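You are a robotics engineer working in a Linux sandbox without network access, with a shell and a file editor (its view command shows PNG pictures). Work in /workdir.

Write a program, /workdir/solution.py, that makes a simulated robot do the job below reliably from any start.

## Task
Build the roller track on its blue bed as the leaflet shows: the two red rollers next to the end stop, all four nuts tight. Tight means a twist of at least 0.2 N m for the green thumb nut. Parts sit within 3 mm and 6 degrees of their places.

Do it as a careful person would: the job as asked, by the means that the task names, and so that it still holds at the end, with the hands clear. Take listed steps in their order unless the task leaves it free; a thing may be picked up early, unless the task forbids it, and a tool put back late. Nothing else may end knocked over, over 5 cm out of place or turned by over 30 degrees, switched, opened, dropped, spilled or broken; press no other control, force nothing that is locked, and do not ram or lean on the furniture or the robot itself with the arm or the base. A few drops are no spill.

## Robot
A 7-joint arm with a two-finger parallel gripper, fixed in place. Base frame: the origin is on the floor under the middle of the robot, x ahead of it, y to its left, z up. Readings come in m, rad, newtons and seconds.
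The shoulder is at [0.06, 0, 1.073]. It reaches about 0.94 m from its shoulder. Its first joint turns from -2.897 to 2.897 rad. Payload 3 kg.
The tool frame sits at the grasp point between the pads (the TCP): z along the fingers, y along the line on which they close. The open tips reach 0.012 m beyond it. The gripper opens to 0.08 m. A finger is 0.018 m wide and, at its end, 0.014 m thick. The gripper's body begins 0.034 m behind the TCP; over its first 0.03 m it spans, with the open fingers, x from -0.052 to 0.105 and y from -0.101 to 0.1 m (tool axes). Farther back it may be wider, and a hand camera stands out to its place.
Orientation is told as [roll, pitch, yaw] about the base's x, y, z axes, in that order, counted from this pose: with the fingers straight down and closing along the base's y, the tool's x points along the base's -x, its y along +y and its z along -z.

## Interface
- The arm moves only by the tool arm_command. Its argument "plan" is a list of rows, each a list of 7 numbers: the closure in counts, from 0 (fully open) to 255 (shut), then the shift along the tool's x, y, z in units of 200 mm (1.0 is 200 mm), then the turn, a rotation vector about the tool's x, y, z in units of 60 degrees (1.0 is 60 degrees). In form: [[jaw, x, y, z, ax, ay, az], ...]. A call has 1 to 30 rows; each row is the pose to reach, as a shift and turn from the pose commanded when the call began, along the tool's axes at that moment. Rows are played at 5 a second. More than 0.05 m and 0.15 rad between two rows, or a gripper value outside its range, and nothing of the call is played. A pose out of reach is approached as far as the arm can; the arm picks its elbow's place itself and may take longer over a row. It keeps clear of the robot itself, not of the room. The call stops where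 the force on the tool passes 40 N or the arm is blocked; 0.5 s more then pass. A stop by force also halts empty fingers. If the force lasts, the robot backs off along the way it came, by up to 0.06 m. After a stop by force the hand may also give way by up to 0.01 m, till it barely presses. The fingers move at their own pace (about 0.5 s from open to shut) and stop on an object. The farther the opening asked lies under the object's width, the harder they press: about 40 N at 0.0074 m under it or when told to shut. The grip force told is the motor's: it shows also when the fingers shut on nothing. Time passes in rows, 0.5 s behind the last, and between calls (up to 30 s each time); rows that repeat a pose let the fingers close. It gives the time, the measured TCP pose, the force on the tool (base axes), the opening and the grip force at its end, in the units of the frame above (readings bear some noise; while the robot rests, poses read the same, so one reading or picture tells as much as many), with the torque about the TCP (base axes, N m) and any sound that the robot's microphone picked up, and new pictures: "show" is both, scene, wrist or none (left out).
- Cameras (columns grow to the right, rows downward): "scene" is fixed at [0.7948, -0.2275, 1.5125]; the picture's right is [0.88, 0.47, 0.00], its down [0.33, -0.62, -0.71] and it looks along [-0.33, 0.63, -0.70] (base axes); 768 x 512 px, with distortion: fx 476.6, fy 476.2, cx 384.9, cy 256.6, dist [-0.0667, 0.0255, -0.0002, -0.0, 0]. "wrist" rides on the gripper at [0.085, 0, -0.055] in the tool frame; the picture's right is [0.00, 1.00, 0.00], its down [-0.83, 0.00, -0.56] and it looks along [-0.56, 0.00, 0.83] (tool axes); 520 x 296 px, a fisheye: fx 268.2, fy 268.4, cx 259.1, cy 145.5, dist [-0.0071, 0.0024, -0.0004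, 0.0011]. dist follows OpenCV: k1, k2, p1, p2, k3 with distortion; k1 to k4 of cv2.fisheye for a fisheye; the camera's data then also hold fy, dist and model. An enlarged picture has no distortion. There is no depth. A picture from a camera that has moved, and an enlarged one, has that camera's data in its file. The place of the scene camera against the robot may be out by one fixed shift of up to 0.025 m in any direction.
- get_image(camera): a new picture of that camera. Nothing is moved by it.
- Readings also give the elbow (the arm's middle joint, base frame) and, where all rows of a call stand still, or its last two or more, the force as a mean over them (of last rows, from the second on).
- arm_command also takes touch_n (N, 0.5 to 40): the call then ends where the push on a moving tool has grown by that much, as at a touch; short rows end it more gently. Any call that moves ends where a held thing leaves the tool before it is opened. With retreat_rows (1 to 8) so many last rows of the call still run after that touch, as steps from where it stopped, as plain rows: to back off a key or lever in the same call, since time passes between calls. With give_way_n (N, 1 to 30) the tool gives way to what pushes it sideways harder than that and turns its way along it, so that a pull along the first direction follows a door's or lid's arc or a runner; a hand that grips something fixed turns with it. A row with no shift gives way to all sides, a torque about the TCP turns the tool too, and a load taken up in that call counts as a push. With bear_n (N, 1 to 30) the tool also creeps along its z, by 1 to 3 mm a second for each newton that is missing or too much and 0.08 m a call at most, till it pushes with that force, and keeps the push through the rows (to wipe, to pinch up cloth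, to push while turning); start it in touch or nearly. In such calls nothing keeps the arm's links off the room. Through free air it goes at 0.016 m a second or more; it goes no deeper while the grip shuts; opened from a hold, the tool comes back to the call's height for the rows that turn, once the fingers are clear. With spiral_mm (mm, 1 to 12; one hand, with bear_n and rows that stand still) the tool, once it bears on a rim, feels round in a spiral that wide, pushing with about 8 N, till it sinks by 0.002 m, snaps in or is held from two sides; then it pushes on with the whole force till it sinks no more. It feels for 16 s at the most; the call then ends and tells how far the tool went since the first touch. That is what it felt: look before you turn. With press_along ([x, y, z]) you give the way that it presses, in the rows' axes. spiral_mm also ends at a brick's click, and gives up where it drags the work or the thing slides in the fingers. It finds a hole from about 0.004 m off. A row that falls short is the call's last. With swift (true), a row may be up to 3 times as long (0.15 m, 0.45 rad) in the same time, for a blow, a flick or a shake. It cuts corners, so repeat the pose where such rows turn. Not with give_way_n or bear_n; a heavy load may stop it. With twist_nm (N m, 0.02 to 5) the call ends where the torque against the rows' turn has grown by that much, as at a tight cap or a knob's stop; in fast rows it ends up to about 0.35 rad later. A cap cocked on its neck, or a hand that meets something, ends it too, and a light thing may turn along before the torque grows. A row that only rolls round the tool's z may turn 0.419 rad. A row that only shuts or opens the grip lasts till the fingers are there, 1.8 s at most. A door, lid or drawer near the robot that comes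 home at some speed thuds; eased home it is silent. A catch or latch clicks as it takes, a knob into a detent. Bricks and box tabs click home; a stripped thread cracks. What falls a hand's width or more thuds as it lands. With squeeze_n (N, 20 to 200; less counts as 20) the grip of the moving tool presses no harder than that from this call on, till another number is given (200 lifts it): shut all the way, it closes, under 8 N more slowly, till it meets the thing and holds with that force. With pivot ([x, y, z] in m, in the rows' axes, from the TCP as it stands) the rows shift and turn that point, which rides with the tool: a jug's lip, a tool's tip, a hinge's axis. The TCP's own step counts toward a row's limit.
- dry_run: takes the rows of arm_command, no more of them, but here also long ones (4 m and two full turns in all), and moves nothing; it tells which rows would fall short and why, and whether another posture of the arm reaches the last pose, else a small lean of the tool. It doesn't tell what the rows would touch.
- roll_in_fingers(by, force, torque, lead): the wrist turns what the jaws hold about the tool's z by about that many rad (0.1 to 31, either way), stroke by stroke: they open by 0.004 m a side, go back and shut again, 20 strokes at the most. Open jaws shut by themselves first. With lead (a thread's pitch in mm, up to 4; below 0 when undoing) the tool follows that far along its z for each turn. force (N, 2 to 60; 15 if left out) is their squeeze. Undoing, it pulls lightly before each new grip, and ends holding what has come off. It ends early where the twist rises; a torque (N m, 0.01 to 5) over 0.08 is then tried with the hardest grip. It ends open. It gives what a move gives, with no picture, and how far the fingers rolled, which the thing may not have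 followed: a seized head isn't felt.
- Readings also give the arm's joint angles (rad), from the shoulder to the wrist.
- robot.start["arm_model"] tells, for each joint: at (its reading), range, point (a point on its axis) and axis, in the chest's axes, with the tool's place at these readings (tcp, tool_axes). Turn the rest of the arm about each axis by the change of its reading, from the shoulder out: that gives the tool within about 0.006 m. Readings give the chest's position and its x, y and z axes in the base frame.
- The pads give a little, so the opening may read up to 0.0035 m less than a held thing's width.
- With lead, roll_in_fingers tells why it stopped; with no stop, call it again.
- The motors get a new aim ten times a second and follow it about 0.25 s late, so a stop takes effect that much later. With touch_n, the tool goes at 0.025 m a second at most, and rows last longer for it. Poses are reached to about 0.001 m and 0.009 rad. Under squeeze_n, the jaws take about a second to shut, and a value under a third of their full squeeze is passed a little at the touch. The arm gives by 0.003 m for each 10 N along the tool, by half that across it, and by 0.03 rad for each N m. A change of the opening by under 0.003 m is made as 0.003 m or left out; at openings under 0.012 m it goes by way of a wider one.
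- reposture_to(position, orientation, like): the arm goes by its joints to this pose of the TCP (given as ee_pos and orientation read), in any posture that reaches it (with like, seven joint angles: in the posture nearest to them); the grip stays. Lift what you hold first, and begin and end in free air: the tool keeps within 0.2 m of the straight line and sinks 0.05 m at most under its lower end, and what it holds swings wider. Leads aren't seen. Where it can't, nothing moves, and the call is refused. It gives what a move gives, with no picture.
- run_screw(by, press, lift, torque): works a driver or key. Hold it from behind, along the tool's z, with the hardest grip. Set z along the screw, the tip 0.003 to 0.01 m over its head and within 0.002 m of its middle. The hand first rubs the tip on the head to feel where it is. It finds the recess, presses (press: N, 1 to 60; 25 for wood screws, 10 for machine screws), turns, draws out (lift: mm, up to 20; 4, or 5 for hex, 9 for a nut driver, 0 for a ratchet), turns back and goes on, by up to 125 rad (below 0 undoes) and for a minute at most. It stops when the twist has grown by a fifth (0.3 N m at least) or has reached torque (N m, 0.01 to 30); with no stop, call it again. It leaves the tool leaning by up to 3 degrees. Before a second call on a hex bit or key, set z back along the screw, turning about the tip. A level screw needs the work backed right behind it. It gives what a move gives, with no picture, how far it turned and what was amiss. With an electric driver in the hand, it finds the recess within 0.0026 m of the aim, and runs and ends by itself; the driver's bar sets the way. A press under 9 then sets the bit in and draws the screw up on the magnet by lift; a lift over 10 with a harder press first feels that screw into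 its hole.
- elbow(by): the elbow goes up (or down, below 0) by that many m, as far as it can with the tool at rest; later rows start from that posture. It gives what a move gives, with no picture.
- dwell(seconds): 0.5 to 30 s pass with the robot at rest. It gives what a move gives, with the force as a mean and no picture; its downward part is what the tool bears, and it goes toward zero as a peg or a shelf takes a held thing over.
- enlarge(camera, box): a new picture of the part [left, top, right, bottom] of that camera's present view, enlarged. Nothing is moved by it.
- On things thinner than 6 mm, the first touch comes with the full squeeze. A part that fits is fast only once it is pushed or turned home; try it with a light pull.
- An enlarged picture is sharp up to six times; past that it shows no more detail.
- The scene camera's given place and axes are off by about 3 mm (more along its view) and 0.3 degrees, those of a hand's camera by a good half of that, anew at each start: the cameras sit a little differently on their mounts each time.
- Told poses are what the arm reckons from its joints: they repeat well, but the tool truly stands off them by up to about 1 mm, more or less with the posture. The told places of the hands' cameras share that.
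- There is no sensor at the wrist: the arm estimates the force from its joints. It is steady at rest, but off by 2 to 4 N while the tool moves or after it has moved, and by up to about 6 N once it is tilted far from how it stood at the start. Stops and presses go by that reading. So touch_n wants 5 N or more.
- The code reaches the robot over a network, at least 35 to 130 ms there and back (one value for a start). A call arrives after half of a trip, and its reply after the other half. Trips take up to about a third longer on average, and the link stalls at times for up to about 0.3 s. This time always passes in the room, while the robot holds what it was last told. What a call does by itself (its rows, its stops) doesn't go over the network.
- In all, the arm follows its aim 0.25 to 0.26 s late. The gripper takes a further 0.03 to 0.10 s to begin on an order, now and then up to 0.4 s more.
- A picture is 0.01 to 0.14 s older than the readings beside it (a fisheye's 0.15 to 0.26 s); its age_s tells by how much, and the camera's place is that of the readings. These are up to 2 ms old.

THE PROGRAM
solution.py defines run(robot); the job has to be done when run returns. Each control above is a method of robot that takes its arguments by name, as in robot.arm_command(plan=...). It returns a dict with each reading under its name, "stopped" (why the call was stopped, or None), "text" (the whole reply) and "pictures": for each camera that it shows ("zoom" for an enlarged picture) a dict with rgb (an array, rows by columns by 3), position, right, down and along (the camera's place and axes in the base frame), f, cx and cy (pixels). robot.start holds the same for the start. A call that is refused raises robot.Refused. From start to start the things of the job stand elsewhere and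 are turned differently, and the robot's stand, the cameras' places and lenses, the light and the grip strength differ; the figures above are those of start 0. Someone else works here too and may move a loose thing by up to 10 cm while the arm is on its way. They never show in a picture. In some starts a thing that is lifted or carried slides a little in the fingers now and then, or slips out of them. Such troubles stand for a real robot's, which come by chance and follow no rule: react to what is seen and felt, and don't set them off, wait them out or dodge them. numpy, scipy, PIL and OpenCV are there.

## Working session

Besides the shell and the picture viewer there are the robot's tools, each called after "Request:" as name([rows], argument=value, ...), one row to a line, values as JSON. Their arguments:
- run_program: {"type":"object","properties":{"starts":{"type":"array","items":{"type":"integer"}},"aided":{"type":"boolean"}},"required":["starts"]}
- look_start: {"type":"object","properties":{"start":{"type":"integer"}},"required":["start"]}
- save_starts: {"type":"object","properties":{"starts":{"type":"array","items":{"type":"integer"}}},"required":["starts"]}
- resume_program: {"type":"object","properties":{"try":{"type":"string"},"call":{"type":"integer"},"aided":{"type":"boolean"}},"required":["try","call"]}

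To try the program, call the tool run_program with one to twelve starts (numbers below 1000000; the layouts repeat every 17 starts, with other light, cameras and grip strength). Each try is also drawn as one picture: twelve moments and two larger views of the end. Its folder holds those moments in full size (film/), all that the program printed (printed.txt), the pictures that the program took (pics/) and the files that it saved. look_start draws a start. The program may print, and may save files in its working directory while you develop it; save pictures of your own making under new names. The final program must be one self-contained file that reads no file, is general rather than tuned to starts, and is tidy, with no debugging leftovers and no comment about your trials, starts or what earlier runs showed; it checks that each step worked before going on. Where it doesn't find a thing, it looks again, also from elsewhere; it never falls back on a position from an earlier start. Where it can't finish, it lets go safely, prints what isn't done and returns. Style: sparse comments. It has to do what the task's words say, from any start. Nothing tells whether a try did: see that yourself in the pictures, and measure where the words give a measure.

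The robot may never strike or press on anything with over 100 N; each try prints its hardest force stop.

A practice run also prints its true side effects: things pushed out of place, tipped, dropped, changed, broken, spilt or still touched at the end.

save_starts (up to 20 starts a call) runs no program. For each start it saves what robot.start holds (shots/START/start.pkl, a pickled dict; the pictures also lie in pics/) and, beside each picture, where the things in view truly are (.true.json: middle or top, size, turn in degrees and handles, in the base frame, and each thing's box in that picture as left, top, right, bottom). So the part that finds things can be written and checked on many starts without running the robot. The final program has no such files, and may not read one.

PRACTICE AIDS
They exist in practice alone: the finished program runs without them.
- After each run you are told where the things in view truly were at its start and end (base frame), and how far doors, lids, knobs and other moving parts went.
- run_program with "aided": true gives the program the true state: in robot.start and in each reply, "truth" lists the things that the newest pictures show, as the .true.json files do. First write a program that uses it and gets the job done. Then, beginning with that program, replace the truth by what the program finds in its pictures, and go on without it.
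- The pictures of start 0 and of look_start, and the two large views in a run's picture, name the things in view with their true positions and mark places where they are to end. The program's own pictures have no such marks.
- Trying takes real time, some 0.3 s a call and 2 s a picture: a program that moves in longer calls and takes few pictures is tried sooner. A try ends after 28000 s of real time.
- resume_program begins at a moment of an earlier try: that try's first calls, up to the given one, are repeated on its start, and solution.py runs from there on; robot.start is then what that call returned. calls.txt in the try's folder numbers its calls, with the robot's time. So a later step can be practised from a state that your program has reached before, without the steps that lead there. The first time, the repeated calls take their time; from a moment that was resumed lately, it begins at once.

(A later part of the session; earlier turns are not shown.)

```bash
cd /workdir && cat src/75_bench.py
```

```text
# ---------------------------------------------------------------- what is where

def first_step(kind):
    return next(index for index, seat in enumerate(SEATS) if seat.kind is kind)


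def postures(kind):
    """The ways in which a thing can lie, as turns from the usual one."""
    hinges = [] if kind in ROLLERS else [X] if kind in BARS else [Y] if kind in RINGS else [X, Y]
    return [np.eye(3), *(turn(math.pi / 2 * hinge) for hinge in hinges + [2 * X] * (kind is NUT))]


def posture_of(part):
    return max(postures(part.kind), key=lambda posture: abs(posture[2] @ part.axes[2] + 0.01))


def floors(kind):
    """How far above the bench things of this kind are kept, the usual height first."""
    return [RACK_AXIS - kind.half[2], 0.0] if kind in ROLLERS else [STICK_HEIGHT, 0.0] if kind in BARS else [0.0]


def lying(kind, axes, point, floor):
    return Part(kind, np.array([*point[:2], floor + np.abs(axes[2]) @ kind.half]), axes)


def leeway(part):
    """By how much a first guess of a part that lies level may be off."""
    if part.kind in ROLLERS:
        return freedoms((6, 5, 0.6), (0, 0, 2), part.level)
    if part.kind in BARS:
        return freedoms((8, 6, 2), (0, 1.2, 1.5), part.level)
    return freedoms((7, 7, 0.6), (0, 0, 0 if part.round else 14 if part.kind in RINGS else 6), part.level)


def wide_leeway(part):
    length = part.frame()[1][0]
    pitch, yaw = (min(math.degrees(math.atan2(swing, length)), 30) for swing in (0.035, 0.02))
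    return freedoms((12, 12, 16), (0 if part.kind in ROLLERS else 25, pitch, 0 if part.round else yaw), part.level)


class Bench:
    """The bed with what is built on it, the fixtures and the loose parts."""

    def __init__(self):
        self.height = NOMINAL_BENCH
        self.bed, self.leaflet, self.chart = None, None, None
        self.stands, self.loose, self.built = [], [], []
        self.doubts, self.failed_tips, self.dropped = [], [], None

    def on_bed(self, seats):
        return [seat.placed(self.bed.pos, self.bed.axes) for seat in seats]

    def things(self, *without):
        things = [self.bed, self.leaflet, *self.stands, *self.loose, *self.on_bed(self.built)]
        return [thing for thing in things if thing and thing not in without]

    def solid_things(self, *without):
        return self.things(*self.stands, *without)

    def room(self, near, *without):
        return Room(self.things(*without), self.height, near)

    def open_seats(self):
        """The leaflet's remaining steps. The far bar goes first, as the near one would be in the hand's way."""
        def order(seat):
            return first_step(seat.kind), -flat(self.bed.world(seat.pos) - SHOULDER) * (seat.kind in BARS)
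        return sorted((seat for seat in SEATS if seat not in self.built), key=order)

    def could_lie(self, part, *without):
        """Whether the part neither floats nor is sunk into the bench or the track."""
        lift, cloud = underside(part) - self.height, part.kind.cloud
        sunk = sum(thing.encloses(part.world(cloud * (1, 0.85, 0.5)), -MM).mean() for thing in [self.bed, *self.on_bed(self.built)])
        borne = (lift < max(floors(part.kind)) + 10 * MM
                 or any(thing.encloses(part.world(cloud), 4 * MM).any() for thing in self.things(self.leaflet, *without)))
        return borne and lift > -3 * MM and sunk < 0.08

    def identify(self, part, views, thorough):
        """The way of lying that the views bear out best, with its support. The usual one is preferred."""
        kind, room, others, fits = part.kind, self.room(part.pos, part), self.solid_things(part), []

        def add(found, support):
            found = found.flipped() if found.upright and found.axes[2, 2] < 0 else found
            fits.append((found, (support - 0.05 * bool(fits)) * self.could_lie(found, part)))

        spins = np.arange({SPACER: 4, NUT: 8}.get(kind, 1)) * math.pi / 4
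        turns = [turn(spin * Z) @ part.level @ posture for rank, posture in enumerate(postures(kind))
                 for spin in (spins if rank == 1 else [0.0])]
        level = [lying(kind, axes, part.pos, self.height + floor) for axes in turns for floor in floors(kind)]
        for guess in level[:None if thorough or kind in BARS else len(floors(kind))]:
            add(*fit(guess, views, leeway(guess), others))
        if thorough and best_of(fits)[1] < kind.sure - 0.05:
            rests = [room.rested(lying(kind, axes, part.pos, self.height)) for axes in turns[::1 + (kind in RINGS)]]
            for guess in (part, *rests):
                add(*wide_fit(guess, views, wide_leeway(guess), others))
        return best_of(fits)

    def find_bed(self, chart):
        guesses = [self.bed] if self.bed else []
        for guess, _ in chart.candidates(BED, 0.0, np.eye(3), 2):
            guesses += [guess, Part(BED, guess.at(16, 0, 0), guess.axes @ turn(math.pi * Z))]
        bed, support = best_of(fit(guess, chart.views, freedoms((12, 8, 2), (0, 0, 3), guess.axes),
                                   [seat.placed(guess.pos, guess.axes) for seat in self.built]) for guess in guesses)
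        if support > 0.55:
            self.bed = bed
        return support > 0.55

    def find_leaflet(self, chart):
        offsets = chart.places - self.bed.pos
        behind = (np.linalg.norm(offsets, axis=2) < 0.4) & (offsets @ heading(azimuth(self.bed.pos)) > 0.05)
        guesses = chart.candidates(LEAFLET, 0.0, turn(math.radians(60) * X), 3, behind)
        self.leaflet, _ = best_of(fit(guess, chart.views, freedoms((50, 12, 0), (0, 0, 3), guess.level), [self.bed])
                                  for guess, score in guesses if score > 0.5)

    def in_sight(self, places):
        """Which places on the bench do not lie behind the leaflet."""
        local = self.leaflet.local(places) if self.leaflet else np.zeros_like(places)
        return (np.abs(local[..., 0]) > LEAFLET.half[0]) | (local[..., 1] < 0.01)

    def lacking(self, kind):
        return sum(seat.kind is kind for seat in self.open_seats()) - sum(part.kind is kind for part in self.loose)

    def prospects(self, chart, kind, thorough):
        """The places where the chart suggests a thing of this kind, with their scores, the likeliest first."""
        ways = itertools.product(postures(kind), (0.0, 0.02, 0.04)) if thorough else [(np.eye(3), floors(kind)[0])]
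        found = []
        if self.dropped and self.dropped.kind is kind:
            fallen = lying(kind, self.dropped.level, self.dropped.pos, self.height)
            found.append((self.room(fallen.pos).rested(fallen), 0.45))
        for posture, floor in ways:
            level = floor + np.abs(posture[2]) @ kind.half
            found += chart.candidates(kind, level, posture, self.lacking(kind) + 5, self.in_sight(chart.places), thorough)
        return sorted(((guess, score - self.unlikeliness(guess)) for guess, score in found), key=lambda entry: -entry[1])

    def unlikeliness(self, guess):
        doubts = sum(other.kind is guess.kind and flat(other.pos - guess.pos) < 0.015 for other in self.doubts)
        return 0.2 * doubts + (min(flat(guess.pos - self.dropped.pos), 0.3) if self.dropped else 0.0)

    def find_loose(self, chart, kind, thorough):
        """Adds the likeliest things of this kind, up to as many as are still to be fitted."""
        found, tried = [], []
        for guess, score in self.prospects(chart, kind, thorough):
            if len(tried) < self.lacking(kind) + 3 + 2 * thorough and all(flat(guess.pos - pos) > 0.012 for pos in tried):
                part, support = self.identify(guess, chart.nearest_views(guess.pos), thorough)
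                tried.append(guess.pos)
                found.append((score + self.unlikeliness(guess) - self.unlikeliness(part) + support, part))
        for merit, part in sorted(found, key=lambda entry: -entry[0]):
            alike = [other for other in self.things() if other.kind is kind]
            if merit > 0.9 - 0.3 * thorough and self.lacking(kind) and all(np.linalg.norm(other.pos - part.pos) > 0.012 for other in alike):
                self.loose.append(part)
                chart.explain([part])

    def still_there(self, chart, part):
        free = freedoms((2, 2, 0.5), axes=part.level)
        return fit(part, chart.nearest_views(part.pos), free, self.solid_things(part))[1] > part.kind.sure - 0.15

    def take_stock(self, chart, kinds=(RED, RAIL, NUT, STOP, KEEPER, STEEL, SPACER)):
        """Keeps the loose parts that have not moved, and finds the others."""
        passes = (True,) if self.loose or self.built else (False, True)
        self.chart, self.loose = chart, [part for part in self.loose if self.still_there(chart, part)]
        if not self.leaflet:
            chart.explain([self.bed])
            self.find_leaflet(chart)
        chart.explain(self.solid_things())
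        chart.on_bench |= (np.abs(self.bed.local(chart.places)[..., :2]) < (0.22, 0.11)).all(axis=2)
        for thorough in passes:
            for kind in filter(self.lacking, kinds):
                self.find_loose(chart, kind, thorough)
            for part in self.loose:
                self.note_stand(part)

    def lies_plainly(self, part):
        """Whether the part lies as such parts are kept."""
        lift = part.pos[2] - part.kind.half[2] - self.height
        return part.axes[2, 2] > 0.9995 and any(abs(lift - floor) < 3 * MM for floor in floors(part.kind))

    def stand_of(self, part):
        """The piece of the rack, or of the sticks, that a part at this height must be lying on."""
        lift = underside(part) - self.height
        if part.kind in ROLLERS and abs(lift + part.kind.half[2] - RACK_AXIS) < 3 * MM:
            return Part(CRADLE, np.array([*part.pos[:2], self.height + RACK_AXIS]), part.level)
        if part.kind in BARS and abs(lift - STICK_HEIGHT) < 3 * MM:
            return Part(STICKS, np.array([*part.pos[:2], self.height + STICK_HEIGHT]), part.level)
        return None

    def note_stand(self, part):
        if stand := self.stand_of(part):
            self.stands = [other for other in self.stands if flat(other.pos - stand.pos) > 0.02] + [stand]

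    def note_astray(self, part):
        others = [other for other in self.loose if other.kind is not part.kind or flat(other.pos - part.pos) > 0.03]
        self.loose = others + [part]

    def note_built(self, seat):
        [part] = self.on_bed([seat])
        self.loose = [other for other in self.loose if other.kind is not part.kind or flat(other.pos - part.pos) > 0.012]
        self.built.append(seat)
        self.failed_tips, self.dropped = [], None

    def supply(self, kind):
        """The loose parts of a kind: first those that lie on other things or beside their stand, then the nearest."""
        def order(part):
            return bool(self.stand_of(part)), underside(part) < self.height + 4 * MM, flat(part.pos - SHOULDER)
        return sorted((part for part in self.loose if part.kind is kind), key=order)

    def hold_for(self, part, target, near_yaw, *without):
        """The best way to take the part so that it can then be set at the target."""
        there = self.room(target.pos, part, *without)

        def later_cost(pos, axes):
            tips = finger_tips(pos, axes, jaw_width(part, axes[:, 1]) + part.kind.slack)
            repeats = sum(flat(tip - failed) < 12 * MM and tip[2] < failed[2] + 2.5 * MM
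                          for tip in tips for failed in self.failed_tips)
            return 2 * repeats + best_placing(as_held(part, pos, axes), target, there, wrist_yaw(pos, axes))[0]

        return best_hold(part, self.room(part.pos, part, *without), near_yaw, later_cost)

    def stays_free(self, part):
        """Whether the part can be taken from where it lies once the track has grown up to its step."""
        track = [self.bed, *self.on_bed(SEATS[:first_step(part.kind)])]
        fixed = track + self.stands + ([self.leaflet] if self.leaflet else [])
        clear = part_gap(Room(track, self.height).points, part) > 0
        return clear and best_hold(part, Room(fixed, self.height, part.pos), 1.0) is not None

    def places_aside(self, part):
        """Where the part could lie for a while: in the rack, or on bare bench away from other things."""
        kind, chart, posture = part.kind, self.chart, posture_of(part)
        if kind in ROLLERS:
            cradles = [stand for stand in self.stands if stand.kind is CRADLE
                       and all(flat(other.pos - stand.pos) > 0.04 for other in self.loose)]
            yield from (Part(kind, cradle.pos, cradle.axes) for cradle in sorted(cradles, key=lambda c: flat(c.pos - SHOULDER)))
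        clearance = chart.clearance(Room(self.things(part), self.height).points)
        spots = chart.places[::5, ::5].reshape(-1, 3)
        strain = np.abs(np.linalg.norm((spots - SHOULDER)[:, :2], axis=1) - 0.54)
        spots, strain = spots[strain < 0.19], strain[strain < 0.19]
        length, width, _ = np.abs(posture) @ kind.extent
        yaws, lengthy = np.arange(0, math.pi, 0.1), kind in ROLLERS + BARS
        if not lengthy:
            yaws, width = [part.yaw], length
        along = np.linspace(-1, 1, 15)[:, None, None] * (length - width)
        spare = np.array([sample(clearance, chart.cells(spots + along * heading(yaw))).min(axis=0) for yaw in yaws]) - width
        merit = np.minimum(spare, 0.06) - 0.05 * np.linalg.norm(spots - part.pos, axis=1) - strain ** 2
        merit[spare < 12 * MM] = -math.inf
        for _ in range(8):
            turned, spot = np.unravel_index(merit.argmax(), merit.shape)
            if np.isfinite(merit[turned, spot]):
                # Across the arm's reach, a fallen part can be taken aslant from either end.
                yaw = yaws[turned] if lengthy or part.upright else azimuth(spots[spot]) + math.pi / 2
                yield lying(kind, turn(yaw * Z) @ posture, spots[spot], self.height)
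            merit[:, np.linalg.norm(spots - spots[spot], axis=1) < 0.05] = -math.inf

    def way_out(self, part):
        """The first stretch of a straight way on which the part can be dragged to where it can be taken.

        Gives its shift, and the pose and the stroke of the fingers. Rings give way to larger parts.
        """
        light = [other for other in self.loose if other.kind in RINGS and part.kind not in RINGS]
        room, firm = (Room(self.things(part, *without), self.height, part.pos, 0.45) for without in ((), light))
        heights = firm.points[:, 2]
        walls = firm.points[(heights > underside(part) + 2 * MM) & (heights < topside(part) + 3 * MM)]
        walls[:, 2] = part.pos[2]
        least = min(0.0, part_gap(walls, part)) - MM
        ways = [heading(part.yaw + quarter * math.pi / 2) for quarter in (1, 3, 0, 2) if not part.round]
        ways += [heading(self.bed.yaw + spin * math.pi / 4) for spin in (2, 6, 0, 4, 1, 3, 5, 7, *np.arange(0.5, 8))]
        for distance in (0.02, 0.045, 0.07, 0.11, 0.15, 0.19, 0.23, 0.28):
            steps = np.linspace(0, distance, 20)
            ways = [way for way in ways if all(part_gap(walls, part.shifted(step * way)) > least for step in steps)]
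            for way in ways:
                plan = dragging(part, min(distance, 0.05) * way, room)
                if plan and best_hold(part.shifted(distance * way), room, 1.0, most_cost=7.0):
                    return plan
        return None
```

```bash
cd /workdir && cat src/80_hand.py
```

```text
# ---------------------------------------------------------------- moving, looking, taking and setting down

CARRY_HEIGHT, CARRY_STEP = 0.1, 0.01
SURVEY = [(0.37, 42), (0.37, 12), (0.37, -18), (0.37, -48), (0.65, -55), (0.65, -30), (0.65, -5), (0.65, 20), (0.65, 45)]
SURVEY_SHIFTS = [(0, 0.0), (0, -0.02), (-12, 0.04), (12, -0.05), (-5, 0.08)]
DETOURS = [(0.0, 0.0), (0.0, 0.06), (0.06, 0.06), (0.06, 0.14), (0.15, 0.14)]
STANCES = [(yaw, back, 0, 0, 0) for yaw in (-1.6, 0.0, 1.6, 3.1) for back in (0.1, 0.2)] + [
    (1.6, 0.13, 0.35, 0, 0), (1.6, 0.13, -0.35, 0, 0), (0, 0.13, 0, 0.35, 0), (0, 0.13, 0, -0.35, 0),
    (0, 0.12, 0, 0, 0.08), (0, 0.12, 0, 0, -0.08)]


def spots_on(part):
    """Where to look closely at a part: points with the radius round them."""
    frame = part.frame()[0]
    length, width, height = np.abs(frame.T @ part.axes) @ part.kind.extent
    if part.kind in RINGS:
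        return [(part.pos, width + 0.018)]
    return [(part.pos + frame @ (side * (length - 0.015), 0, max(height - 0.014, 0)), width + 0.024) for side in (-1, 1)]


def fits_jaws(width, opening):
    return -4 * MM < opening - width < 1.5 * MM


def swings(stops, step=ROW_STEP):
    return [pose for start, end in zip(stops, stops[1:]) for pose in swing(start, end, step)]


class Worker:
    def __init__(self, robot):
        self.arm = Arm(robot)
        self.eye = Eye(self.arm)
        self.bench = Bench()
        self.held, self.source = None, None
        self.surveys = 0

    @property
    def yaw(self):
        return wrist_yaw(*self.arm.aim)

    def lacking_height(self, pos, axes):
        lows = [lowest_tip(pos, axes, self.arm.opening), lowest_palm(pos, axes)]
        if self.held:
            lows.append(underside(self.held.placed(pos, axes)))
        return max(0.0, self.bench.height + CARRY_HEIGHT - min(lows))

    def tall_room(self):
        return Room([self.bench.leaflet] if self.bench.leaflet else [], self.bench.height)

    def rise(self):
        lack = self.lacking_height(*self.arm.aim)
        if lack > 2 * MM and self.arm.feel(self.arm.aim[0] + lack * Z, force=15.0):
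            raise Trouble("the hand was stopped on its way up")

    def high_place(self, bearing, radius):
        return SHOULDER * [1, 1, 0] + radius * heading(bearing) + (self.bench.height + 0.3) * Z

    def untwist(self):
        """The elbow creeps round as the arm works; it is brought back before the shoulder reaches its end."""
        arm = self.arm
        if abs(arm.joints[0]) > 2.75 or (abs(arm.joints[2]) > 1.4 and not self.held):
            clear = self.high_place(azimuth(arm.pos), 0.53)
            arm.play(straight(arm.aim, (clear, arm.aim[1])) + [(clear, arm.aim[1])] * 3)
            if arm.pos[2] > self.bench.height + 0.2:
                arm.centre_elbow()

    def is_risky(self, pos):
        """Whether the held part, if it fell here, would get between the rollers or the pins, or behind the bed."""
        if not (self.held and self.held.kind in RINGS + ROLLERS):
            return False
        x, y, _ = self.bench.bed.local(pos) / MM
        if self.held.kind in ROLLERS:
            return x > -180 and y > 8
        return (abs(x) < 134 and abs(y) < 85) or (-160 < x < 200 and abs(y) < 55)

    def routes(self, start, end):
        """The stops of the ways to the end, the best first. Rings go round the bed, rollers along its middle."""
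        if not any(self.is_risky(pos) for pos, _ in swing(start, end, 0.01)):
            return [[start, end]]
        height, vias = min(start[0][2], end[0][2]), []
        for x, y in [(-195, -10), (-50, -8)] if self.held.kind in ROLLERS else itertools.product((-180, 225), (-110, 90)):
            via = np.array([*self.bench.bed.at(x, y, 0)[:2], height])
            vias.append((via, end[1] if reachable(via, end[1]) else turn((azimuth(via) - azimuth(end[0])) * Z) @ end[1]))
        ways = [[start, *stops, end] for count in range(3) for stops in itertools.permutations(vias, count)]
        return sorted(ways, key=lambda stops: sum(1 + 20 * self.is_risky(pos) for pos, _ in swings(stops, 0.015)))

    def go(self, pos, axes):
        """To the pose, or to the height over it at which nothing on the bench is in the way."""
        self.rise()
        self.untwist()
        start, end = self.arm.aim, (pos + self.lacking_height(pos, axes) * Z, axes)
        room, load, step = self.tall_room(), (self.arm.opening, self.held), CARRY_STEP if self.held else ROW_STEP
        least = min(15 * MM, *(room.gap(*pose, *load) - 2 * MM for pose in (start, end)))
        for stops, (up, inward) in itertools.product(self.routes(start, end), DETOURS):
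            up += max(self.lacking_height(*pose) for pose in swings(stops))
            stops = [(at + up * Z - inward * heading(azimuth(at)), turned) for at, turned in stops]
            poses = straight(start, stops[0], step) + swings(stops, step) + straight(stops[-1], end, step)
            if all(spare_reach(*pose) > min(0.0, spare_reach(*start)) - MM and room.gap(*pose, *load) > least for pose in poses):
                return self.arm.free(poses)
        raise Trouble("there is no clear way for the hand")

    def vantage(self, spots, axes, others, slanted):
        """A pose, if possible with these axes, from which the camera sees all the spots."""
        centres = np.array([point for point, _ in spots])
        points = np.vstack([point + min(radius * 0.6, 0.02) * np.array([X, -X, Y, -Y]) for point, radius in spots])
        room, middle = self.tall_room(), centres.mean(axis=0)
        inward = np.cross(heading(azimuth(middle)), Z)
        for choosy, spin, lean, back, side, ahead in itertools.product(
                (True, False), both_ways(0.8, 1.6, 2.4), (0.0, 0.35), (0.1, 0.14, 0.18, 0.23), both_ways(0.04, 0.08, 0.13),
                (0.04, 0.0, 0.08, -0.04) if slanted else (-0.04, 0.0, 0.04, 0.08)):
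            turned = turn(lean * inward) @ turn(spin * Z) @ axes
            pos = middle + turned @ (ahead, side, -back)
            pos = pos + self.lacking_height(pos, turned) * Z
            view = self.eye.forecast(pos, turned)
            load = [self.held.placed(pos, turned)] if self.held else []
            fronts = centres + 12 * MM * unit(view.eye - centres)
            if (reachable(pos, turned, 3 * MM) and view.frames(points, 8).all() and not hidden(view, points, load, 2 * MM).any()
                    and not (choosy and (self.is_risky(pos) or hidden(view, fronts, others, -MM).any()))
                    and room.gap(pos, turned, self.arm.opening, self.held) > 15 * MM):
                return pos, turned
        raise Trouble("there is no place to look from")

    def observe(self, spots, axes, others=(), wide=False, slanted=False):
        if not self.held and self.arm.opening < 0.07:
            self.rise()
            self.arm.set_opening(0.08)
        self.go(*self.vantage(spots, axes, others, slanted))
        return [self.eye.picture(spot) for spot in spots + [None] * wide]

    def observe_across(self, spots, others=()):
        """Views from a quarter turn farther round."""
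        quarter = math.copysign(math.pi / 2, sum(YAW_RANGE) / 2 - self.yaw)
        return self.observe(spots, tool_axes(split_axes(self.arm.axes)[1] + quarter), others, wide=True, slanted=True)

    def survey_views(self, bearing):
        """Pictures of the bench round this bearing, each time from other places."""
        self.rise()
        self.arm.set_opening(0.08)
        views, (swerve, outward) = [], SURVEY_SHIFTS[self.surveys % len(SURVEY_SHIFTS)]
        self.surveys += 1
        for radius, angle in SURVEY:
            toward = bearing + math.radians(angle + swerve)
            pos = self.high_place(toward, radius + outward)
            if self.tall_room().gap(pos, tool_axes(toward), 0.08) > 0.01:
                self.go(pos, tool_axes(toward))
                views.append(self.eye.picture())
        return views

    def chart(self, views, bearing):
        return Chart(views, SHOULDER * [1, 1, 0] + 0.5 * heading(bearing) + self.bench.height * Z, 0.62)

    def calibrate(self, ring):
        """Sights one ring from many sides, which gives the camera's mount and the bench's height."""
        sightings, top = [], ring.at(0, 0, ring.kind.half[2] / MM)
        for yaw, back, roll, pitch, side in STANCES:
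            axes = tool_axes(azimuth(top) + yaw, roll, pitch)
            pos = top + axes @ (0.0, side, -back)
            if reachable(pos, axes) and self.tall_room().gap(pos, axes, 0.08) > 0.02:
                self.go(pos, axes)
                view = self.eye.picture((ring.pos, 0.028))
                seen, support = fit(ring, [view], freedoms((7, 7, 0)), self.bench.solid_things(ring))
                if support > 0.65:
                    sightings.append((view, view.project(seen.pos + top - ring.pos)))
        if len(sightings) < 9:
            return False
        mount, point, misses = self.eye.calibrate(sightings, top)
        if np.median(misses) > 0.35 * MM:
            return False
        self.eye.mount, self.bench.height = mount, point[2] - 2 * ring.kind.half[2]
        return True

    def closer_look(self, part, axes):
        """The part as close pictures show it, from two sides if it lies oddly, or None if it is not there."""
        bench, kind, spots, others = self.bench, part.kind, spots_on(part), self.bench.solid_things(part)
        views = self.observe(spots, axes, others, wide=kind in BARS, slanted=kind is NUT)
        found, support = bench.identify(part, views, thorough=False)
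        if support < kind.sure - 0.05 or not (bench.lies_plainly(part) and bench.lies_plainly(found)):
            with contextlib.suppress(Trouble):
                views += self.observe_across(spots, others)
            found, support = bench.identify(part, views, thorough=True)
        if kind is NUT and found.round and boss_is_up(found, views[0], bench.chart.wood) == found.upright:
            found, _ = fit(found.flipped(), views, leeway(found), others)
        return found if support >= 0.5 and self.has_its_colour(found, views) else None

    def has_its_colour(self, part, views):
        """Bare metal mirrors its surroundings, so it only has to differ from the bed's blue."""
        points, metal = part.world(part.kind.cloud), part.kind.colour == "grey"
        shares = [colour_share(view, self.bench.chart.wood, "blue" if metal else part.kind.colour, points[framed])
                  for view in views if (framed := view.frames(points)).sum() > 20]
        return any((share > 0.3) != metal for share in shares)

    def examine(self, part, axes):
        """Corrects what is known of a loose part."""
        bench, found = self.bench, None
        try:
            found = self.closer_look(part, axes)
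        finally:
            if not found:
                bench.loose.remove(part)
                bench.doubts.append(part)
        if not found:
            raise Trouble(f"the {part.kind.name} is not where it was seen")
        part.pos, part.axes = found.pos, found.axes
        bench.note_stand(part)

    def grip(self, part, pos, axes):
        """Takes the part with the tool at this pose and lifts it."""
        arm, kind, width = self.arm, part.kind, jaw_width(part, axes[:, 1])
        arm.set_opening(width + kind.slack)
        above = pos - (kind.depth + min(part.frame()[1][2], 14 * MM) + 6 * MM) * axes[:, 2]
        self.go(above, axes)
        if not arm.feel(above):
            arm.trim(above, axes)
            arm.feel(pos)
        if (np.linalg.norm(arm.pos - pos) > 2.5 * MM or np.linalg.norm(rotvec(axes @ arm.axes.T)) > 0.05
                or not fits_jaws(width, arm.set_opening(0.0, squeeze_n=200.0))):
            self.bench.failed_tips += list(finger_tips(pos, axes, width + kind.slack))
            arm.set_opening(width + kind.slack)
            raise Trouble(f"the fingers could not take the {kind.name}")
        self.held, self.source = as_held(part, arm.pos, arm.axes), part
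        self.bench.loose.remove(part)
        self.rise()

    def drag(self, part):
        """Slides a part that is hemmed in toward where the fingers get round it; returns whether there was a way."""
        arm, way = self.arm, self.bench.way_out(part)
        if way:
            shift, (pos, axes), stroke = way
            arm.set_opening(0.0)
            self.go(pos, axes)
            if not arm.feel(pos + 0.012 * Z):
                arm.feel(pos - 3 * MM * Z, step=LANDING_STEP)
            if arm.pos[2] > pos[2] + 5 * MM:
                raise Trouble(f"the fingers did not get down to the {part.kind.name}")
            bearing = dict(bear_n=6.0 if part.kind in RINGS else 10.0, press_along=(-axes[2]).tolist())
            arm.play([arm.aim] * 3 + straight(arm.aim, (arm.aim[0] + stroke, axes), 0.003), **bearing)
            arm.aim = arm.pos, arm.axes
            part.pos = part.pos + shift * ((arm.pos - pos) @ stroke) / (stroke @ stroke)
            self.rise()
        return way is not None

    def inspect_grip(self):
        """Sees how the held part sits in the fingers, as it may have slid down."""
        arm, kind = self.arm, self.held.kind
        if not fits_jaws(jaw_width(self.held), arm.opening):
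            raise Trouble(f"the {kind.name} is not held squarely")
        part, across = squared(self.held).placed(arm.pos, arm.axes), arm.axes[:, 1]
        ahead = unit(np.cross(across, Z))
        free = freedoms((0 if kind in BARS else 0.5, 0.7, 4), (0, 1.5, 0.25), np.c_[ahead, across, np.cross(ahead, across)])
        part, support = fit(part, [self.eye.picture((part.pos, 0.025) if kind in RINGS else None)], free)
        if support < 0.45:
            raise Trouble(f"the {kind.name} has shifted in the fingers")
        self.held = part.seen_from(arm.pos, arm.axes)

    def shortfall(self, target):
        return self.held.placed(self.arm.pos, self.arm.axes).pos[2] - target.pos[2]

    def lower(self, target, spin, entry, allowed):
        """Brings the held part down on the target from entry above it; returns whether it is within allowed of it."""
        arm = self.arm
        pos, axes = tool_pose(self.held, target, spin)
        self.go(pos, axes)
        self.inspect_grip()
        pos, axes = tool_pose(self.held, target, spin)
        rise = release_rise(self.held, target, pos, axes)
        above, end = pos + (entry + 9 * MM) * Z, pos + (rise or -2.5 * MM) * Z
        if arm.feel(above, axes):
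            return False
        arm.trim(above, axes)
        for searching in (True, True, False):
            arm.feel(np.array([*arm.aim[0][:2], end[2]]), step=LANDING_STEP)
            if self.shortfall(target) > rise + allowed:
                self.inspect_grip()
            if self.shortfall(target) <= rise + allowed:
                return True
            if not (searching and entry):
                return False
            arm.press_and_search()

    def let_go(self, spare=6 * MM):
        opening, self.held = jaw_width(self.held) + (4 * MM if self.held.kind in ROLLERS else spare), None
        self.arm.set_opening(opening)

    def set_down(self, pos, axes):
        """Lowers the held part until it touches, at about this pose of the tool, and lets go."""
        self.go(pos, axes)
        if not self.arm.feel(pos + 0.015 * Z, axes):
            self.arm.trim(pos + 0.015 * Z, axes)
            self.arm.feel(pos - 3 * MM * Z, step=LANDING_STEP)
        if self.arm.pos[2] > pos[2] + 0.012:
            raise Trouble(f"the {self.held.kind.name} could not be set down")
        part = self.held.placed(self.arm.pos, self.arm.axes)
        self.bench.loose.append(part)
        self.let_go()
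        self.rise()
        return part
```

```bash
cd /workdir && cat src/10_head.py src/20_arm.py src/65_room.py
```

```text
"""Builds the roller track: rollers, keeper bars, spacers, guide rails, nuts, end stop."""
import collections
import contextlib
import copy
import functools
import itertools
import math
from dataclasses import dataclass

import cv2
import numpy as np
from scipy.ndimage import gaussian_filter1d
from scipy.optimize import least_squares
from scipy.spatial import cKDTree
from scipy.spatial.transform import Rotation

MM = 0.001
X, Y, Z = np.eye(3)
DOWN = np.diag([-1.0, 1.0, -1.0])
SHOULDER = np.array([0.06, 0.0, 1.073])
NOMINAL_BENCH = 0.74


def turn(vector):
    return Rotation.from_rotvec(vector).as_matrix()


def rotvec(matrix):
    return Rotation.from_matrix(matrix).as_rotvec()


def heading(angle):
    return np.array([math.cos(angle), math.sin(angle), 0.0])


def angle_of(vector):
    return math.atan2(vector[1], vector[0])


def azimuth(point):
    return angle_of(point - SHOULDER)


def wrap(angle, period=2 * math.pi):
    return (angle + period / 2) % period - period / 2


def flat(vector):
    return math.hypot(vector[0], vector[1])


def unit(vectors):
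    return vectors / np.maximum(np.linalg.norm(vectors, axis=-1, keepdims=True), 1e-12)


def lean_of(axes):
    return math.acos(np.clip(-axes[2, 2], -1, 1))


def both_ways(*amounts):
    return [0.0, *(sign * amount for amount in amounts for sign in (1, -1))]


def tool_axes(yaw, roll=0.0, pitch=0.0):
    return turn(yaw * Z) @ DOWN @ turn(roll * X) @ turn(pitch * Y)


# ---------------------------------------------------------------- arm

class Trouble(Exception):
    """A step did not work out; the caller may look again and retry."""


YAW_RANGE = (-1.85, 3.4)
ROW_STEP, ROW_TURN, LANDING_STEP = 0.045, 0.14, 0.003


def split_axes(axes):
    """The tool's lean from the vertical, as a rotation vector, and its yaw."""
    hinge = np.cross(-Z, axes[:, 2])
    lean = unit(hinge) * math.atan2(np.linalg.norm(hinge), -axes[2, 2])
    return lean, angle_of(-(turn(-lean) @ axes)[:, 0])


def wrist_yaw(pos, axes):
    middle = sum(YAW_RANGE) / 2
    return middle + wrap(split_axes(axes)[1] - azimuth(pos) - middle)


def spare_reach(pos, axes):
    """How much farther the wrist could stretch at this pose of the tool."""
    along = axes[:, 2]
    outward = heading(azimuth(pos - 0.207 * along))
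    wrist = pos - 0.207 * along - 0.088 * unit(outward - (outward @ along) * along)
    return 0.719 - np.linalg.norm(wrist - SHOULDER)


def reachable(pos, axes, margin=0.008):
    return (spare_reach(pos, axes) >= margin and flat(pos - SHOULDER) > 0.3
            and YAW_RANGE[0] <= wrist_yaw(pos, axes) <= YAW_RANGE[1])


def straight(start, end, step=ROW_STEP, turn_step=ROW_TURN):
    shift, spin = end[0] - start[0], rotvec(start[1].T @ end[1])
    count = max(1, math.ceil(max(np.linalg.norm(shift) / step, np.linalg.norm(spin) / turn_step)))
    return [(start[0] + shift * k / count, start[1] @ turn(spin * k / count)) for k in range(1, count + 1)]


def swing(start, end, step=ROW_STEP):
    """Poses along an arc round the shoulder, with the wrist turning inside its range."""
    def polar(pos, axes):
        lean = turn(-azimuth(pos) * Z) @ split_axes(axes)[0]
        return np.array([flat(pos - SHOULDER), azimuth(pos), pos[2], wrist_yaw(pos, axes), lean[0], lean[1]])

    def pose(radius, bearing, height, yaw, *lean):
        pos = SHOULDER * [1, 1, 0] + radius * heading(bearing) + height * Z
        return pos, turn(bearing * Z) @ turn([*lean, 0.0]) @ tool_axes(yaw)

    first, last = polar(*start), polar(*end)
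    change = last - first
    length = math.hypot(change[0], change[1] * max(first[0], last[0]), change[2])
    spin = math.hypot(change[1] + change[3], flat(change[4:]) + abs(change[1]) * max(flat(first[4:]), flat(last[4:])))
    count = max(1, math.ceil(max(length / step, spin / ROW_TURN)))
    return [pose(*(first + change * k / count)) for k in range(1, count + 1)]


class Arm:
    """Moves in the base frame. Rows count from the commanded pose, so that is tracked."""

    def __init__(self, robot):
        self.robot = robot
        self.jaw = 0.0
        self.read(robot.start)
        self.aim = self.pos, self.axes

    def read(self, reply):
        self.reply = reply
        self.pos = np.array(reply["ee_pos"], float)
        self.axes = Rotation.from_euler("xyz", reply["orientation"]).as_matrix() @ DOWN
        self.opening, self.joints = float(reply["opening"]), list(reply["joint angles"])
        self.force, self.torque = np.array(reply["ft_force"], float), np.array(reply["ft_torque"], float)
        return reply

    def ask(self, name, **arguments):
        try:
            return getattr(self.robot, name)(**arguments)
        except self.robot.Refused as refusal:
            raise Trouble(f"{name} was refused: {refusal}") from refusal

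    def play(self, poses, **options):
        """Runs through the poses; returns why the arm stopped, or None."""
        while poses:
            origin, axes = self.aim
            rows = []
            for pos, target in poses[:30]:
                spin = rotvec(axes.T @ target)
                rows.append([self.jaw, *(axes.T @ (pos - origin) / 0.2), *(spin * 3 / math.pi)])
                if np.linalg.norm(spin) > 2.8:
                    break
            reply = self.read(self.ask("arm_command", plan=np.array(rows, float).tolist(), **options))
            stopped = reply["stopped"] or ("out of reach" if "out of reach" in reply["text"] else None)
            if stopped:
                self.aim = self.pos, self.axes
                if "left the tool" in stopped:
                    raise Trouble("the part slipped out of the fingers")
                return stopped
            self.aim, poses = poses[len(rows) - 1], poses[len(rows):]
        return None

    def free(self, poses, settle=3):
        """A move through free air. At rest there, the readings correct the tracked aim."""
        poses = [pose for start, end in zip([self.aim, *poses], poses) for pose in straight(start, end, 0.049, 0.148)]
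        stopped = self.play(poses + poses[-1:] * settle)
        if stopped:
            raise Trouble(f"the arm was stopped: {stopped}")
        if settle:
            shift, spin = self.pos - self.aim[0], rotvec(self.axes @ self.aim[1].T)
            if np.linalg.norm(shift) > 1.1 * MM or np.linalg.norm(spin) > 0.01:
                self.aim = self.pos, self.axes

    def move(self, pos, axes=None, settle=3, step=ROW_STEP, turn_step=ROW_TURN):
        end = np.asarray(pos, float), self.aim[1] if axes is None else axes
        self.free(straight(self.aim, end, step, turn_step), settle)

    def centre_elbow(self):
        """Turns the upper arm back into the upright plane through the tool, which stays where it is."""
        like = [azimuth(self.pos), 0.0, 0.0, 2.1, 0.0, 1.05, self.joints[6]]
        self.read(self.ask("reposture_to", position=self.reply["ee_pos"], orientation=self.reply["orientation"], like=like))
        self.aim = self.pos, self.axes

    def trim(self, pos, axes, tries=3):
        """Repeats a short move until the tool reads as squarely over the pose as its steps allow."""
        for _ in range(tries):
            if flat(pos - self.pos) < 0.65 * MM and np.abs(rotvec(axes @ self.axes.T)).max() < 0.0055:
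                return
            self.aim = self.pos, self.axes
            self.move(pos, axes)

    def feel(self, pos, axes=None, force=6.0, step=5 * MM):
        """Moves slowly to the pose unless something bars the way; returns whether it did.

        The force reading wavers, so the move is taken up again for as long as it makes headway.
        """
        end, left = (np.asarray(pos, float), self.aim[1] if axes is None else axes), math.inf
        while self.play(straight(self.aim, end, step, 0.03) + [end] * 2, touch_n=force):
            before, left = left, np.linalg.norm(end[0] - self.pos)
            if left < 3 * MM or left > before - 2 * MM:
                return True
        return False

    def screw(self, angle, step=0.4, feed=0.0, **options):
        """Turns clockwise round the upright, sinking by feed for each radian; returns whether it was stopped."""
        pos, axes = self.aim
        down, step = (axes[:, 2], step) if lean_of(axes) < 0.03 else (-Z, min(step, ROW_TURN))
        angles = np.linspace(0, angle, 1 + math.ceil(abs(angle) / step))[1:]
        return bool(self.play([(pos + feed * part * down, turn(part * down) @ axes) for part in angles], **options))

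    def press_and_search(self):
        """Bears down gently and feels round for the way in."""
        self.play([self.aim] * 3, bear_n=8.0, spiral_mm=3.0, press_along=(-self.aim[1][2]).tolist())
        self.aim = self.pos, self.axes

    def set_opening(self, opening, **options):
        self.jaw = float(np.clip(255 * (1 - opening / 0.08), 0, 255))
        self.play([self.aim] * 3, **options)
        return self.opening


# ---------------------------------------------------------------- room for the hand

PALM_CORNERS = MM * np.array([(x, side * y, z) for side in (-1, 1) for x, y, z in (
    (21, 94, -34), (-21, 94, -34), (24, 102, -42), (-24, 102, -42), (-52, 35, -44), (110, 14, -49), (110, 14, -83))])


def hand_gap(points, pos, axes, opening):
    """The least distance from the points to the fingers, palm, clamp, camera or wrist."""
    x, y, z = ((points - pos) @ axes / MM).T
    side = np.abs(y) - opening / 2 / MM
    pieces = [
        (np.abs(x) - 9.5, -side, side - np.interp(z, (-23, -5), (26.5, 14.5)), z - 12, -34 - z),
        (np.abs(x) - np.interp(z, (-64, -34), (32, 21)), np.abs(y) - np.interp(z, (-42, -34), (102, 94)), z + 34, -112 - z),
        (np.abs(x + 41) - 11, np.abs(y) - 35, np.abs(z + 63.5) - 19.5),
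        (np.abs(x - 70) - 40, np.abs(y) - 14, np.abs(z + 66) - 17),
        (np.hypot(x, y) - np.interp(z, (-170, -160), (60, 90)), z + 112, -300 - z)]
    return min(functools.reduce(np.maximum, piece).min(initial=100) for piece in pieces) * MM


def part_gap(points, part):
    return (np.abs(part.local(points)) - part.kind.extent).max(axis=1).min(initial=0.1)


def lowest_tip(pos, axes, opening):
    return pos[2] + axes[2, 2] * 12 * MM - abs(axes[2, 0]) * 9 * MM - abs(axes[2, 1]) * (opening / 2 + 14.5 * MM)


def lowest_palm(pos, axes):
    return pos[2] + (PALM_CORNERS @ axes[2]).min()


def underside(part):
    return part.pos[2] + (part.kind.cloud @ part.axes[2]).min()


def topside(part):
    return 2 * part.pos[2] - underside(part)


def tightness(gap):
    return 4 * max(0.0, 1 - gap / (12 * MM)) ** 2


class Room:
    """The surfaces of some things near a place, and the bench under them."""

    def __init__(self, parts, height, near=None, radius=0.3):
        points = np.vstack([np.empty((0, 3)), *(part.world(part.kind.cloud) for part in parts)])
        self.points = points if near is None else points[np.linalg.norm((points - near)[:, :2], axis=1) < radius]
        self.height = height

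    def floor_under(self, part):
        local = np.abs(part.local(self.points))
        under = (local[:, :2] < 12 * MM).all(axis=1) & (self.points[:, 2] < underside(part) + MM)
        return self.points[under, 2].max(initial=self.height)

    def rested(self, part):
        """The level part, raised and tilted along its length as it would come to lie on these surfaces."""
        points, (along, across, _) = part.world(part.kind.cloud), part.frame()[0].T
        reach = np.abs(points - part.pos).max(axis=0) + (0.003, 0.003, 0.08)
        near = self.points[(np.abs(self.points - part.pos) < reach).all(axis=1)]
        pairs = cKDTree(points[:, :2]).sparse_distance_matrix(cKDTree(near[:, :2]), 2 * MM, output_type="ndarray")
        needs = self.height - points[:, 2]
        np.maximum.at(needs, pairs["i"], near[pairs["j"], 2] - points[pairs["i"], 2])
        slopes = np.array(both_ways(*np.arange(0.01, 0.5, 0.01)))
        lifts = (needs - slopes[:, None] * ((points - part.pos) @ along)).max(axis=1)
        return part.moved(np.r_[lifts.min() * Z, -math.atan(slopes[lifts.argmin()]) * across])

    def gap(self, pos, axes, opening, held=None):
        lowest = min(lowest_tip(pos, axes, opening), lowest_palm(pos, axes))
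        part = held and held.placed(pos, axes)
        points = self.points[self.points[:, 2] > min(lowest, underside(part) if part else lowest) - 0.02]
        gaps = [hand_gap(points, pos, axes, opening), lowest_palm(pos, axes) - self.height - 3 * MM]
        return min(gaps + [part_gap(points, part)] if part else gaps)
```

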